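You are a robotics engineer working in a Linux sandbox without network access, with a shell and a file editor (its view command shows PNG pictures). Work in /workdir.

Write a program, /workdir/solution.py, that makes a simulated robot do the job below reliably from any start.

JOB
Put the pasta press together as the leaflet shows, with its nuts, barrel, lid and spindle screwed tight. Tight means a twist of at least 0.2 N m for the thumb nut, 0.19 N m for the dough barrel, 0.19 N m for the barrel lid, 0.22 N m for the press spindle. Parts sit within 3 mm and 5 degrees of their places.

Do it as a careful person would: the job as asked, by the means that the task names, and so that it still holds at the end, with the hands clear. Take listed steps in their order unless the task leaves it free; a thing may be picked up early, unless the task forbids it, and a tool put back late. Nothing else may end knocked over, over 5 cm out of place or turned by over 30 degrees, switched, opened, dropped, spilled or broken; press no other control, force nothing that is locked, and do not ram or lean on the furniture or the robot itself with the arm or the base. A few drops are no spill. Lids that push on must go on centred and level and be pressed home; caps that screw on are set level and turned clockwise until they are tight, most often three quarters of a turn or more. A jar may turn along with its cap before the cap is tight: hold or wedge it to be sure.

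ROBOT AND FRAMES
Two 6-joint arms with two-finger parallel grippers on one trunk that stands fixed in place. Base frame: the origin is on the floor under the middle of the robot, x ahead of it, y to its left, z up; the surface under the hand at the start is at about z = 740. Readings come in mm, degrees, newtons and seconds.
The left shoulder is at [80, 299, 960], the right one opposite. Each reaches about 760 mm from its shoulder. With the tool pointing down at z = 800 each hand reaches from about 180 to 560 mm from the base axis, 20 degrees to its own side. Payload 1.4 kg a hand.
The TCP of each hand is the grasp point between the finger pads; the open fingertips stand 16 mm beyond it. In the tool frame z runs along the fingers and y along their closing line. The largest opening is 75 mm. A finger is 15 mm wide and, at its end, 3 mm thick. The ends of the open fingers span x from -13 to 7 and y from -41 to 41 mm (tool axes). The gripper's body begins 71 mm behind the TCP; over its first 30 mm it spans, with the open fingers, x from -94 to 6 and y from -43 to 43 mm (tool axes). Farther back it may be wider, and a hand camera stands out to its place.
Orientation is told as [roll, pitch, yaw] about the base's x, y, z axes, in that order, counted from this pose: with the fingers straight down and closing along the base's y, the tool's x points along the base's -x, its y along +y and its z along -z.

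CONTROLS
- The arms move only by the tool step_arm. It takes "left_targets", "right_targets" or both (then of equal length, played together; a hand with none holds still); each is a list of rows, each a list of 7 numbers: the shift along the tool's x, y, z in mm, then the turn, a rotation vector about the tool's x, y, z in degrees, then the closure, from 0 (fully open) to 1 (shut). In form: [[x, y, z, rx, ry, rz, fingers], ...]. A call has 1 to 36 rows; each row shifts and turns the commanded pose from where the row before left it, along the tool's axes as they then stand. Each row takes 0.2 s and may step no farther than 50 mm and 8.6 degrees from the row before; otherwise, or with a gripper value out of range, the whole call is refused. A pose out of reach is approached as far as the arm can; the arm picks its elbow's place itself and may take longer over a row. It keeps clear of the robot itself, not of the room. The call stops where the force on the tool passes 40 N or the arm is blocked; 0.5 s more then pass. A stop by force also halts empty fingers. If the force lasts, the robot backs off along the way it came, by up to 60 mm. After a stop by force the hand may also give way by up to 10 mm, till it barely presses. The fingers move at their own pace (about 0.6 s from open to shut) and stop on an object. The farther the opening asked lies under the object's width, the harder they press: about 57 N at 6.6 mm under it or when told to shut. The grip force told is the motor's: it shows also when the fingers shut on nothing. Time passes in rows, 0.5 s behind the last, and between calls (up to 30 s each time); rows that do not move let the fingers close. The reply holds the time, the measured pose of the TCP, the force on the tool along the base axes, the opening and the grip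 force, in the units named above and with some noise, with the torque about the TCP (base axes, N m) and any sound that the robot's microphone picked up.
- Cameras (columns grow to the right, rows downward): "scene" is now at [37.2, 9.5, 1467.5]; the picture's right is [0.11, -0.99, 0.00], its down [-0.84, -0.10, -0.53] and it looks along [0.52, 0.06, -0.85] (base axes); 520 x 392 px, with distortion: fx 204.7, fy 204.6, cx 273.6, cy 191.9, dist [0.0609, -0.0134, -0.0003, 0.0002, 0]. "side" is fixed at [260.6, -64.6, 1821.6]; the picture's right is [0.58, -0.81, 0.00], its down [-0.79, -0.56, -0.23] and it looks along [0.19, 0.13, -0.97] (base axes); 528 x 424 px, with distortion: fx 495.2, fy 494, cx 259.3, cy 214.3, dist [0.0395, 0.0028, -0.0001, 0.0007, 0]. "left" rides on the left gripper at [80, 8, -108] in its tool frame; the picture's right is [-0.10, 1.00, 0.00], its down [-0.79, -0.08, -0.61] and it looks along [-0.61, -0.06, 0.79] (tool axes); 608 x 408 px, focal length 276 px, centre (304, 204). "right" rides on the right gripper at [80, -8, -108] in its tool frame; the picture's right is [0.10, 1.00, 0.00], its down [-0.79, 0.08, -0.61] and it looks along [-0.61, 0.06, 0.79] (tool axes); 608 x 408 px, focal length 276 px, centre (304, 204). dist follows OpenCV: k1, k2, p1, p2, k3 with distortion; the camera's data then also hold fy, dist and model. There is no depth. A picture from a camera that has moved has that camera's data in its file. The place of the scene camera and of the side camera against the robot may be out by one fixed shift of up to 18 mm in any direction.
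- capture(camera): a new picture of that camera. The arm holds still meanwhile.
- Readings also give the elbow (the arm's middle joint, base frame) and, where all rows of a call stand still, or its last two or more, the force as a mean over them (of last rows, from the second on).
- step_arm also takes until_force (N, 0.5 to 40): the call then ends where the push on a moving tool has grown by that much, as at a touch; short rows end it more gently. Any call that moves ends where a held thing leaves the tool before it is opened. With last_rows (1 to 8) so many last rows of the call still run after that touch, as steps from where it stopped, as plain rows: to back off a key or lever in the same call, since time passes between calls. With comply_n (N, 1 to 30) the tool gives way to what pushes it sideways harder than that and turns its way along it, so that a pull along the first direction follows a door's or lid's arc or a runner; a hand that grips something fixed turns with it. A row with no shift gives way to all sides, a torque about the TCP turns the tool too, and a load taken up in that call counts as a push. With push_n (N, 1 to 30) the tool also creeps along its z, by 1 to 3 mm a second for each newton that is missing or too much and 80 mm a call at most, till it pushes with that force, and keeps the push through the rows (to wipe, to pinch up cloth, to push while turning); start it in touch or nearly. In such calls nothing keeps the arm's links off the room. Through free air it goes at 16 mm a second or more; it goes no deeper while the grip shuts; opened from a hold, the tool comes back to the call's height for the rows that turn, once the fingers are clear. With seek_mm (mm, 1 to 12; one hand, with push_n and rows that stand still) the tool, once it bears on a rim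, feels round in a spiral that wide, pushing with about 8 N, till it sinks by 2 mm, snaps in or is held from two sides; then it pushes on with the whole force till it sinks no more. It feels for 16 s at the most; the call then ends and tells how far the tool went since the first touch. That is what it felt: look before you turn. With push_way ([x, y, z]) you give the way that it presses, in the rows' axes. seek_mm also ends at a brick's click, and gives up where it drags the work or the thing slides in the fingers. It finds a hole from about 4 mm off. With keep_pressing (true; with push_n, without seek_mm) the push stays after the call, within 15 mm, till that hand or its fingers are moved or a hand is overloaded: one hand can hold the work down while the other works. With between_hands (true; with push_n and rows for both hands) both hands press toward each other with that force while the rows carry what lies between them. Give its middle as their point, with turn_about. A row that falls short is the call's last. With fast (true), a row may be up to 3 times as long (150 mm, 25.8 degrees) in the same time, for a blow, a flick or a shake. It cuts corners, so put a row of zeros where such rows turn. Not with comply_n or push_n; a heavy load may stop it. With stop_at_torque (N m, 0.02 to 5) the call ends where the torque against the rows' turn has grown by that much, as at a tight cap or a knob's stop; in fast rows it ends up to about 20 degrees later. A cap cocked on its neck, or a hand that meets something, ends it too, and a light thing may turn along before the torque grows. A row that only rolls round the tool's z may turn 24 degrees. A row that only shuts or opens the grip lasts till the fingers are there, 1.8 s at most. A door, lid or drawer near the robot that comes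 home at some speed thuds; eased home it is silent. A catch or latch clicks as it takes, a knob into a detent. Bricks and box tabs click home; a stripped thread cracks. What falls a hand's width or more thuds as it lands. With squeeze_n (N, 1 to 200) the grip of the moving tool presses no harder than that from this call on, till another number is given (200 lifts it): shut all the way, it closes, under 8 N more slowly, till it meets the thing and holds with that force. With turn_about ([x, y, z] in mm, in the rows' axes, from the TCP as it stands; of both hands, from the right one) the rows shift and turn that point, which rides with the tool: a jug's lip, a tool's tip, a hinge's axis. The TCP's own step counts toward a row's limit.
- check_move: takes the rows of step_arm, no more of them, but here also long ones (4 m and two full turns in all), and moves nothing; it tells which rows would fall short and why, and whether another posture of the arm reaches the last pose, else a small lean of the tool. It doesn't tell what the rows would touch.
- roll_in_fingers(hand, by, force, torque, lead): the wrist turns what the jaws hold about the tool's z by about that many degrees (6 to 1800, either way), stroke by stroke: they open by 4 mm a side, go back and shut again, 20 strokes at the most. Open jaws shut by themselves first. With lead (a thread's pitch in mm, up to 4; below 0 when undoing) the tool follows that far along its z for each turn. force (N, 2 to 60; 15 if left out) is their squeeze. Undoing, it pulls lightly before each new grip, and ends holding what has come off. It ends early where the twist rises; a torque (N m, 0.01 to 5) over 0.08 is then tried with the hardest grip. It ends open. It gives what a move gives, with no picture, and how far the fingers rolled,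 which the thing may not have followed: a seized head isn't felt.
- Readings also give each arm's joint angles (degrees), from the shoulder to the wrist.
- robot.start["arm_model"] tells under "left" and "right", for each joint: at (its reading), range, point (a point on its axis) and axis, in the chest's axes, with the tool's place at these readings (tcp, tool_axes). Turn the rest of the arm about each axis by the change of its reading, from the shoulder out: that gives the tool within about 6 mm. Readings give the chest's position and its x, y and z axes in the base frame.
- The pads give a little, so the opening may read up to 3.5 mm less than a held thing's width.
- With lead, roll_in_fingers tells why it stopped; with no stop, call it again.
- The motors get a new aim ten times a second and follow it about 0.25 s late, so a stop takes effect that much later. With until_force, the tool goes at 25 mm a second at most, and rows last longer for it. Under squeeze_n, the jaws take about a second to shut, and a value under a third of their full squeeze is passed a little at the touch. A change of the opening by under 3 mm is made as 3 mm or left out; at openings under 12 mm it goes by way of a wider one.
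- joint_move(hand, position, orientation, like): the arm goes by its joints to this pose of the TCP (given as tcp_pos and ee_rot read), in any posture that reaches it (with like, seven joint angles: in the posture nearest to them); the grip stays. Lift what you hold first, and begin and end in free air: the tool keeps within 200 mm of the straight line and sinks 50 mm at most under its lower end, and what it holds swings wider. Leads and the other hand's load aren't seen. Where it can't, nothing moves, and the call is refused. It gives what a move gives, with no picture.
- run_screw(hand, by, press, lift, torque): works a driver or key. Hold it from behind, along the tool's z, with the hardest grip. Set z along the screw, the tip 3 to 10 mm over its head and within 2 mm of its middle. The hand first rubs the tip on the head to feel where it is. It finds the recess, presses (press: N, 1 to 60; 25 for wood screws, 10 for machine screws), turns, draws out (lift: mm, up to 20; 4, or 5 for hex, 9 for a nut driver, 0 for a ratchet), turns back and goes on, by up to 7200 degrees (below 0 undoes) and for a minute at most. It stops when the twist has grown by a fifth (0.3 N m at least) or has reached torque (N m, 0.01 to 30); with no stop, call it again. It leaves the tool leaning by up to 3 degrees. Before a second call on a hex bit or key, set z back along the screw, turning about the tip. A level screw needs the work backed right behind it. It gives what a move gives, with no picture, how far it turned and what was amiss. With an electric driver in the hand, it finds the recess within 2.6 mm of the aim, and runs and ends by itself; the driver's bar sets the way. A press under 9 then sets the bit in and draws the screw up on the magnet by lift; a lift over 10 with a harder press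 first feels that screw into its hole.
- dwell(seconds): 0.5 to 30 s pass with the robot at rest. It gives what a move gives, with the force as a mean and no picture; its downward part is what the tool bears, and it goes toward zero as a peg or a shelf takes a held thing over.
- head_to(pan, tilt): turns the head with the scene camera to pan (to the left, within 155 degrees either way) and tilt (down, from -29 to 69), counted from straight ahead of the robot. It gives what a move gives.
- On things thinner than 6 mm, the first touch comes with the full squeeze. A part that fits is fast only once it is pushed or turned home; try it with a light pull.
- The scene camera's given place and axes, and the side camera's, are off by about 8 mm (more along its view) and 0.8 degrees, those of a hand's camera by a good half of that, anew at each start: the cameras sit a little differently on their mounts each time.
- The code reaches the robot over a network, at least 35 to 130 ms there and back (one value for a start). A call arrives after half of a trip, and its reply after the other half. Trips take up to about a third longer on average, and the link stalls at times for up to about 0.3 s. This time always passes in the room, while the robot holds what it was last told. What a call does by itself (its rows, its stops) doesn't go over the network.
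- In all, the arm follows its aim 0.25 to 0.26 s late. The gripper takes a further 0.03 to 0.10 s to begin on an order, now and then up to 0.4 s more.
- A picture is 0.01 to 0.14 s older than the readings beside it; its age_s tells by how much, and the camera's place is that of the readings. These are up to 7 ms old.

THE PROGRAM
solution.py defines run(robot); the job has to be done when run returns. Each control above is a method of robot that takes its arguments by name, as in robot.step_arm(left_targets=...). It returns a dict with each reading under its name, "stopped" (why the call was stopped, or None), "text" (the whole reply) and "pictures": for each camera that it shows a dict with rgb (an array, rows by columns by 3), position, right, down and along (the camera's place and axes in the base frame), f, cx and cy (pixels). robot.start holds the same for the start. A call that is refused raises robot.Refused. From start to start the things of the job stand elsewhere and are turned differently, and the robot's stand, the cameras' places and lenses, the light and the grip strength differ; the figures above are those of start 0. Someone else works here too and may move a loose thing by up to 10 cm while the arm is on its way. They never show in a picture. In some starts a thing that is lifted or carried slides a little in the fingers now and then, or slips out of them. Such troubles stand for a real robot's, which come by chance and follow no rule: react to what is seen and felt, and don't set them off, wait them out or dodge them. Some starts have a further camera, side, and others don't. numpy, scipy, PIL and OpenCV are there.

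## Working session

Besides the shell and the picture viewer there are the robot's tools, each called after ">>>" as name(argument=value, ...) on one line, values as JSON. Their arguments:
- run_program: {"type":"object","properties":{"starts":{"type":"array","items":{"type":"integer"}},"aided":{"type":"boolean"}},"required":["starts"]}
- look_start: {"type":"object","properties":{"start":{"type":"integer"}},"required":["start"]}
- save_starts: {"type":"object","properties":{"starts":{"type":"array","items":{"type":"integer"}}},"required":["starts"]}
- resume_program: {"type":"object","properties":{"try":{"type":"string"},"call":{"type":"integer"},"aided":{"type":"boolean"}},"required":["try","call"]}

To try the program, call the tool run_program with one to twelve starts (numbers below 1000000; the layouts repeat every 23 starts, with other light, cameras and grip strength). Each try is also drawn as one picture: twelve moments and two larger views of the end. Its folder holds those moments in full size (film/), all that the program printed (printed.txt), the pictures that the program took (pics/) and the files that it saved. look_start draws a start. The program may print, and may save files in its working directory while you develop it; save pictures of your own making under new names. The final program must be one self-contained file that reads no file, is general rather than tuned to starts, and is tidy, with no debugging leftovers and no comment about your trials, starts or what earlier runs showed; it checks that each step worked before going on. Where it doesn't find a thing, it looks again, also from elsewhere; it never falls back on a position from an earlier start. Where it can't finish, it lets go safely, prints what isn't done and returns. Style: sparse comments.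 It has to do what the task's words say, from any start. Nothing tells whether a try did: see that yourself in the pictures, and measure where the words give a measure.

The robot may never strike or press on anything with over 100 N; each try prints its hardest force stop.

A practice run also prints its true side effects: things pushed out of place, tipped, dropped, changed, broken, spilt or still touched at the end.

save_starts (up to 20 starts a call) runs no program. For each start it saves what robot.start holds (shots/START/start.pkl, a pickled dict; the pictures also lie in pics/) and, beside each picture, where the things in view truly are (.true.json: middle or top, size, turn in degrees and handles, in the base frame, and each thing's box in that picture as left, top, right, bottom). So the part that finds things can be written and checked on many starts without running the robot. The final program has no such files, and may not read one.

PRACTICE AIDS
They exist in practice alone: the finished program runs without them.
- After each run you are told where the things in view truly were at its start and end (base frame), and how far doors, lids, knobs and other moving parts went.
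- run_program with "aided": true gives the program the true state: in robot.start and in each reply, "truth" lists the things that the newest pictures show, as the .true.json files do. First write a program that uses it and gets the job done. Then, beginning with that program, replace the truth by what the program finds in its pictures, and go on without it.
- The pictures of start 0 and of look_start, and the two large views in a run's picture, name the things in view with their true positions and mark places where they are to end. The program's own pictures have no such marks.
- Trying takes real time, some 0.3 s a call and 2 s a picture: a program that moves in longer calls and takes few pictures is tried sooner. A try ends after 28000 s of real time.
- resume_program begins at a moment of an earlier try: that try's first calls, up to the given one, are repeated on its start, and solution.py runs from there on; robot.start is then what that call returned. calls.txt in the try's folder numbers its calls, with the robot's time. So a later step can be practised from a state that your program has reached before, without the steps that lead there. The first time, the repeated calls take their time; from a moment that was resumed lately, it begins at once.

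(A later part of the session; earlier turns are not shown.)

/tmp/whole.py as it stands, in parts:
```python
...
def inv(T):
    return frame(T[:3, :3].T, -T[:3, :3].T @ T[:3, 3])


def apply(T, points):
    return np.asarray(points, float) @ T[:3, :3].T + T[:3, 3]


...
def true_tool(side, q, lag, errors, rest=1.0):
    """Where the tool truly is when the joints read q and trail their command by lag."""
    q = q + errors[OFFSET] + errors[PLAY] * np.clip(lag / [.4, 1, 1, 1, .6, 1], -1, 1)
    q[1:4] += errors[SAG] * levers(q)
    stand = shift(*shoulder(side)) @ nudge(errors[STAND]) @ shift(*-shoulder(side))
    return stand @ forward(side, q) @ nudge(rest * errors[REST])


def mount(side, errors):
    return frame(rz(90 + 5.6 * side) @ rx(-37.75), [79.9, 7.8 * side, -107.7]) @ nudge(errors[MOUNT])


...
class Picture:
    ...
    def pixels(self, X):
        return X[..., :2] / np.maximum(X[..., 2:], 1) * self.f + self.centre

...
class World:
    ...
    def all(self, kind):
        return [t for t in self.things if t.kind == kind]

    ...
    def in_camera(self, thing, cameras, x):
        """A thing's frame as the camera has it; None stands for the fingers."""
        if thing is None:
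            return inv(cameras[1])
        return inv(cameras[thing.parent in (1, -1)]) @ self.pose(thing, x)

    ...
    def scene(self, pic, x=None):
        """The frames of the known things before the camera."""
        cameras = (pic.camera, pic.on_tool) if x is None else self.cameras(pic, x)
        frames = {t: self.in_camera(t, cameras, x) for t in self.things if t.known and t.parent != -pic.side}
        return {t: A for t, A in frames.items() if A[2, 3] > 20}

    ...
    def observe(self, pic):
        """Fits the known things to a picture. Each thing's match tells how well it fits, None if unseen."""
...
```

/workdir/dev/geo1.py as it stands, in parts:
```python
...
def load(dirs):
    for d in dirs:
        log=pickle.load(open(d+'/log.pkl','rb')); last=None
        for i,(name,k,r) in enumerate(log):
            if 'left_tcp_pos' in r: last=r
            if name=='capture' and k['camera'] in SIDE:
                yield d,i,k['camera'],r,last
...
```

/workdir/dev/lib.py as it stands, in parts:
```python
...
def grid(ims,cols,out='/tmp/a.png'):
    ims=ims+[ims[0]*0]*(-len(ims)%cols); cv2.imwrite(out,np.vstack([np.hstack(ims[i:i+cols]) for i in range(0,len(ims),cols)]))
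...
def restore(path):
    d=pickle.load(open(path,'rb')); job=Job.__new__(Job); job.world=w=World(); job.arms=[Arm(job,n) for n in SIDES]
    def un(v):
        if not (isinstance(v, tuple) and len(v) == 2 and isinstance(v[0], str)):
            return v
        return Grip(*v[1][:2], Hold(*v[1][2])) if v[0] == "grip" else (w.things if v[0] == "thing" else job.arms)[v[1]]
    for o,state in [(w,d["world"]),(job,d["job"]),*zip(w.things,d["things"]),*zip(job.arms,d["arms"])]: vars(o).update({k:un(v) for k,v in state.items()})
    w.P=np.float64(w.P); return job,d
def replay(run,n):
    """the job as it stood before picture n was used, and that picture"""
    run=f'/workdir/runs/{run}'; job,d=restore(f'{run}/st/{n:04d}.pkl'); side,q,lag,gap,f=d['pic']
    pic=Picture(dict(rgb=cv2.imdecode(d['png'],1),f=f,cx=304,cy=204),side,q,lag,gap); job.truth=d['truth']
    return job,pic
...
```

```bash
cd /workdir/dev; cat cal.py reg.py t6.py; ls exp; ls ../runs/035_start63/pics | head -5; ls ../runs/035_start63/pics | wc -l; python - <<'E'
import pickle
d=pickle.load(open('/workdir/runs/035_start63/st/0725.pkl','rb'))
for t in d['truth']: print(t)
E
```

```text
from lib import *
import re
def cases(kind,per=4):
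    out=[]
    for d in sorted(glob.glob('/workdir/runs/034*')):
        L=[l for l in open(d+'/out.txt').read().splitlines() if ' look ' in l and re.search(kind+r'\*?:',l)]
        ns=[]
        for l in L:
            n=int(l.split()[1][1:]); job,pic=replay(d.split('/')[-1]+'/',n) if 0 else (None,None); ns.append(n)
        out+=[(d.split('/')[-1],n) for n in ns]
    return out
def near(kind,cs,far=190,most=40):
    out=[]
    for run,n in cs:
        if not glob.glob(f'/workdir/runs/{run}/st/{n:04d}.pkl'): continue
        d=pickle.load(open(f'/workdir/runs/{run}/st/{n:04d}.pkl','rb'))
        if d['job']['busy'] and d['things'][d['job']['busy'][1]]['kind']==kind: out.append((run,n))
    return out[::max(1,len(out)//most)]
def score(kind,shape,cs,show=False):
    SHAPES[kind]=shape; r=[]
    for run,n in cs:
        job,pic=replay(run,n); w=job.world; t=job.busy
        w.loosen(t,[.7,.7,0,0,0,3*(shape.period>0)]); w.find_heading(pic,t); w.observe(pic)
        _,X,u,nn=next(w.outlines(pic,[t],w.x))
        if len(u)>8: r.append((t.match or 0,pic.support(u,nn).mean()))
        if show: print(run,n,np.array(r[-1]),t.parent if t.parent in (None,1,-1) else 'press')
    return np.mean(r,0)
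from lib import *
import re
for d in sorted(glob.glob('/workdir/runs/034*')):
    L=open(d+'/out.txt').read().splitlines(); run=d.split('/')[-1]; done=set()
    for i,l in enumerate(L):
        if 'SETBACK' in l and 'where it was' in l and l.split('SETBACK')[1] not in done:
            done.add(l.split('SETBACK')[1]); n=int([x for x in L[:i] if ' look ' in x][-1].split()[1][1:])
            job,pic=replay(run,n); t=job.busy; xy=job.world.pose(t)[:2,3]; job.world.observe(pic)
            tr=min((norm(truth_of(u)[1]-xy) for u in job.truth if NAME.get(u['name'])==t.kind),default=99)
            print(f'{run[9:]}:{n} {t.kind} {t.match or 0:.2f} off {tr:.0f}',end=' | ')
print()
for run,n in [('034_start12',750),('034_start15',748),('034_start5',642),('034_start10',907)]:
    job,pic=replay(run,n); w=job.world; t=job.busy; w.loosen(t,[.7,.7,.7,1,1,3]); w.find_heading(pic,t); w.observe(pic); print(round(t.match,2),end=' ')
print()
from lib import *
for s in map(int,sys.argv[1:]):
    pics,truth=load_old(f'../runs/008_start{s}'); pics=[p for p in pics if p.gap>70]; w=World(); t0=time.time(); TR.clear()
    calibrate(w,pics)
    est=[(t.kind,w.pose(t)) for t in w.things if t.known]
    A=np.array([[T[:2,3],min((xy for k2,xy,_ in truth if k2==k),key=lambda p:norm(p-T[:2,3]))] for k,T in est])
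    good=norm(A[:,0]-A[:,1],axis=1)<25; m=A[good].mean(0); a,b=A[good,0]-m[0],A[good,1]-m[1]; th=np.degrees(np.arctan2((a[:,0]*b[:,1]-a[:,1]*b[:,0]).sum(),(a*b).sum()))
    al=lambda p:(np.asarray(p)-m[0])@rz(th)[:2,:2].T+m[1]; err=norm(al(A[:,0])-A[:,1],axis=1)
    ye={k:round(wrap(heading(T[:,0])+th-[y for k2,_,y in truth if k2==k][0],SHAPES[k].period),1) for k,T in est if SHAPES[k].period}
    print(s,'t',round(time.time()-t0),'missing',[t.kind for t in w.things if not t.known],'gauge',m[1]-m[0],round(th,2),'err',err.max().round(1),[(k,e.round(1)) for (k,_),e in zip(est,err) if e>1.5],{k:float(v) for k,v in ye.items()})
    continue
    for t in TR:
        if t[0]=='candidate':
            hit=[i for i,(k,xy,_) in enumerate(truth) if k==t[1] and norm(al(t[3])-xy)<12]
            if hit: tp[t[1],hit[0]]=max(tp.get((t[1],hit[0]),0),t[2])
            else:
                near=min(truth,key=lambda u:norm(al(t[3])-u[1])); key=t[1]+'@'+(near[0] if norm(al(t[3])-near[1])<45 else str(t[3].round())); fp[key]=max(fp.get(key,0),t[2])
    print('    low true',[(k[0],float(v)) for k,v in sorted(tp.items(),key=lambda kv:kv[1])[:4]],'high false',[(k,float(v)) for k,v in sorted(fp.items(),key=lambda kv:-kv[1])[:4]])
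e2.py
e3.py
e4.py
e5.py
e6.py
x1.py
x10.py
x2.py
x3.py
x4.py
x5.py
x6.py
x7.py
x8.py
x9.py
000_left.json
000_left.png
000_right.json
000_right.png
000_scene.json
638
{'name': 'pasta press base', 'centre': [292.0, -35.0, 787.0], 'size': [164.0, 164.0, 95.0], 'yaw': -122.0, 'tilt': 0, 'foot_top_z': [740.0, 835.0]}
{'name': 'pasta dish', 'centre': [291.0, -34.0, 767.0], 'size': [100.0, 100.0, 26.0], 'yaw': -132.0, 'tilt': 0, 'foot_top_z': [754.0, 780.0]}
{'name': 'three-armed plate', 'centre': [293.0, -18.0, 823.0], 'size': [139.0, 125.0, 18.0], 'yaw': -2.0, 'tilt': 0, 'foot_top_z': [814.0, 832.0]}
{'name': 'wooden leg', 'centre': [294.0, 31.0, 784.0], 'size': [22.0, 21.0, 60.0], 'yaw': 168.0, 'tilt': 0, 'foot_top_z': [754.0, 814.0]}
{'name': 'wooden leg', 'centre': [234.0, -66.0, 784.0], 'size': [22.0, 21.0, 60.0], 'yaw': 158.0, 'tilt': 0, 'foot_top_z': [754.0, 814.0]}
{'name': 'wooden leg', 'centre': [348.0, -70.0, 784.0], 'size': [22.0, 21.0, 60.0], 'yaw': 95.0, 'tilt': 0, 'foot_top_z': [754.0, 814.0]}
{'name': 'pasta die', 'centre': [292.0, -34.0, 831.0], 'size': [44.0, 44.0, 18.0], 'yaw': -47.0, 'tilt': 0, 'foot_top_z': [822.0, 840.0]}
{'name': 'dough piston', 'centre': [293.0, -35.0, 861.0], 'size': [44.0, 44.0, 42.0], 'yaw': 165.0, 'tilt': 0, 'foot_top_z': [840.0, 882.0]}
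{'name': 'dough barrel', 'centre': [292.0, -35.0, 861.0], 'size': [58.0, 58.0, 77.0], 'yaw': 65.0, 'tilt': 0, 'foot_top_z': [822.0, 899.0]}
{'name': 'barrel lid', 'centre': [292.0, -35.0, 900.0], 'size': [58.0, 58.0, 22.0], 'yaw': 151.0, 'tilt': 0, 'foot_top_z': [889.0, 911.0]}
{'name': 'press spindle', 'centre': [732.0, -364.0, 753.0], 'size': [66.0, 27.0, 55.0], 'yaw': 80.0, 'tilt': 90, 'foot_top_z': [732.0, 774.0]}
{'name': 'thumb nut', 'centre': [234.0, -66.0, 829.0], 'size': [27.0, 26.0, 14.0], 'yaw': 115.0, 'tilt': 0, 'foot_top_z': [822.0, 836.0]}
{'name': 'thumb nut', 'centre': [348.0, -70.0, 829.0], 'size': [27.0, 26.0, 14.0], 'yaw': -124.0, 'tilt': 0, 'foot_top_z': [822.0, 836.0]}
{'name': 'thumb nut', 'centre': [294.0, 31.0, 829.0], 'size': [27.0, 26.0, 14.0], 'yaw': 23.0, 'tilt': 0, 'foot_top_z': [822.0, 836.0]}
{'name': 'spindle holder', 'centre': [607.0, -369.0, 755.0], 'size': [56.0, 56.0, 30.0], 'yaw': -81.0, 'tilt': 0, 'foot_top_z': [740.0, 770.0]}
{'name': 'small reamer cone', 'centre': [565.0, -545.0, 760.0], 'size': [52.0, 52.0, 40.0], 'yaw': -90.0, 'tilt': 0, 'foot_top_z': [740.0, 780.0]}
```

```bash
cd /workdir/dev; cat > index.py <<'E'
"""index of close, unobstructed views of each loose or held part"""
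from lib import *
out=[]
for f in sorted(glob.glob('/workdir/runs/03[45]_start*/st/*.pkl')):
    job,d=restore(f); w=job.world; t=job.busy
    if t is None or not t.known or t.kind=='base': continue
    side,q,lag,gap,fo=d['pic']
    if t.parent==-side: continue
    errors=w.errors(side); on=mount(side,errors); cam=true_tool(side,q,lag,errors)@on
    A=w.in_camera(t,(cam,on),w.x); eye=inv(A)[:3,3]-[0,0,t.shape.height/2]; mid=apply(A,[0,0,t.shape.height/2])
    u=mid[:2]/mid[2]*fo+[304,204]
    if mid[2]<30 or norm(eye)>300 or not(60<u[0]<550 and 40<u[1]<270): continue
    out.append((t.kind,f.split('/')[-3],d['n'],'table' if t.parent is None else 'held' if t.parent in (1,-1) else 'press',norm(eye),np.degrees(np.arcsin(eye[2]/norm(eye)))))
pickle.dump(out,open('/tmp/index.pkl','wb'))
import collections; print(collections.Counter((o[0],o[3]) for o in out))
E
time python index.py; cat > /tmp/t.py <<'E'
from lib import *
I=pickle.load(open('/tmp/index.pkl','rb')); ims=[]
for kind in ('spindle','barrel','piston','lid','nut','die','leg','dish','plate'):
    c=sorted([o for o in I if o[0]==kind and o[3]!='press' and o[4]<170],key=lambda o:o[5]); pick=[]
    for o in c:
        if all(o[1]!=p[1] for p in pick): pick.append(o)
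    for o in pick[:2]:
        job,pic=replay(o[1],o[2]); w=job.world; t=job.busy; w.observe(pic); A=w.scene(pic)[t]
        c=pic.pixels(apply(A,[0,0,t.shape.height/2])); r=int(1.35*max(t.shape.radius,t.shape.height/2)*pic.f/apply(A,[0,0,t.shape.height/2])[2])+4
        sc=320/(2*r); M=np.array([[-sc,0,160+sc*c[0]],[0,-sc,160+sc*c[1]]])
        im=cv2.warpAffine(np.uint8(pic.image[:,:,::-1]),M,(320,320),flags=cv2.INTER_CUBIC); cv2.putText(im,f'{o[1]}:{o[2]} el{o[5]:.0f}',(3,14),0,.45,(0,0,255),1); ims.append(im)
job,pic=replay('035_start52',1207); ims.append(cv2.resize(np.uint8(pic.image[:,150:450,::-1]),(320,320)))
grid(ims,5)
E
PYTHONPATH=$PYTHONPATH:. python /tmp/t.py
```

```text
Counter({('nut', 'held'): 508, ('nut', 'table'): 336, ('leg', 'held'): 298, ('nut', 'press'): 278, ('leg', 'table'): 255, ('barrel', 'held'): 187, ('lid', 'table'): 186, ('lid', 'held'): 160, ('spindle', 'press'): 149, ('barrel', 'table'): 142, ('dish', 'held'): 109, ('dish', 'table'): 104, ('piston', 'held'): 95, ('plate', 'held'): 94, ('die', 'held'): 94, ('spindle', 'held'): 91, ('plate', 'table'): 90, ('piston', 'table'): 90, ('die', 'table'): 87, ('barrel', 'press'): 81, ('leg', 'press'): 69, ('spindle', 'table'): 65, ('lid', 'press'): 40, ('piston', 'press'): 26, ('plate', 'press'): 24, ('dish', 'press'): 23, ('die', 'press'): 22})
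real	0m11.173s
user	0m5.477s
sys	0m1.829s
```

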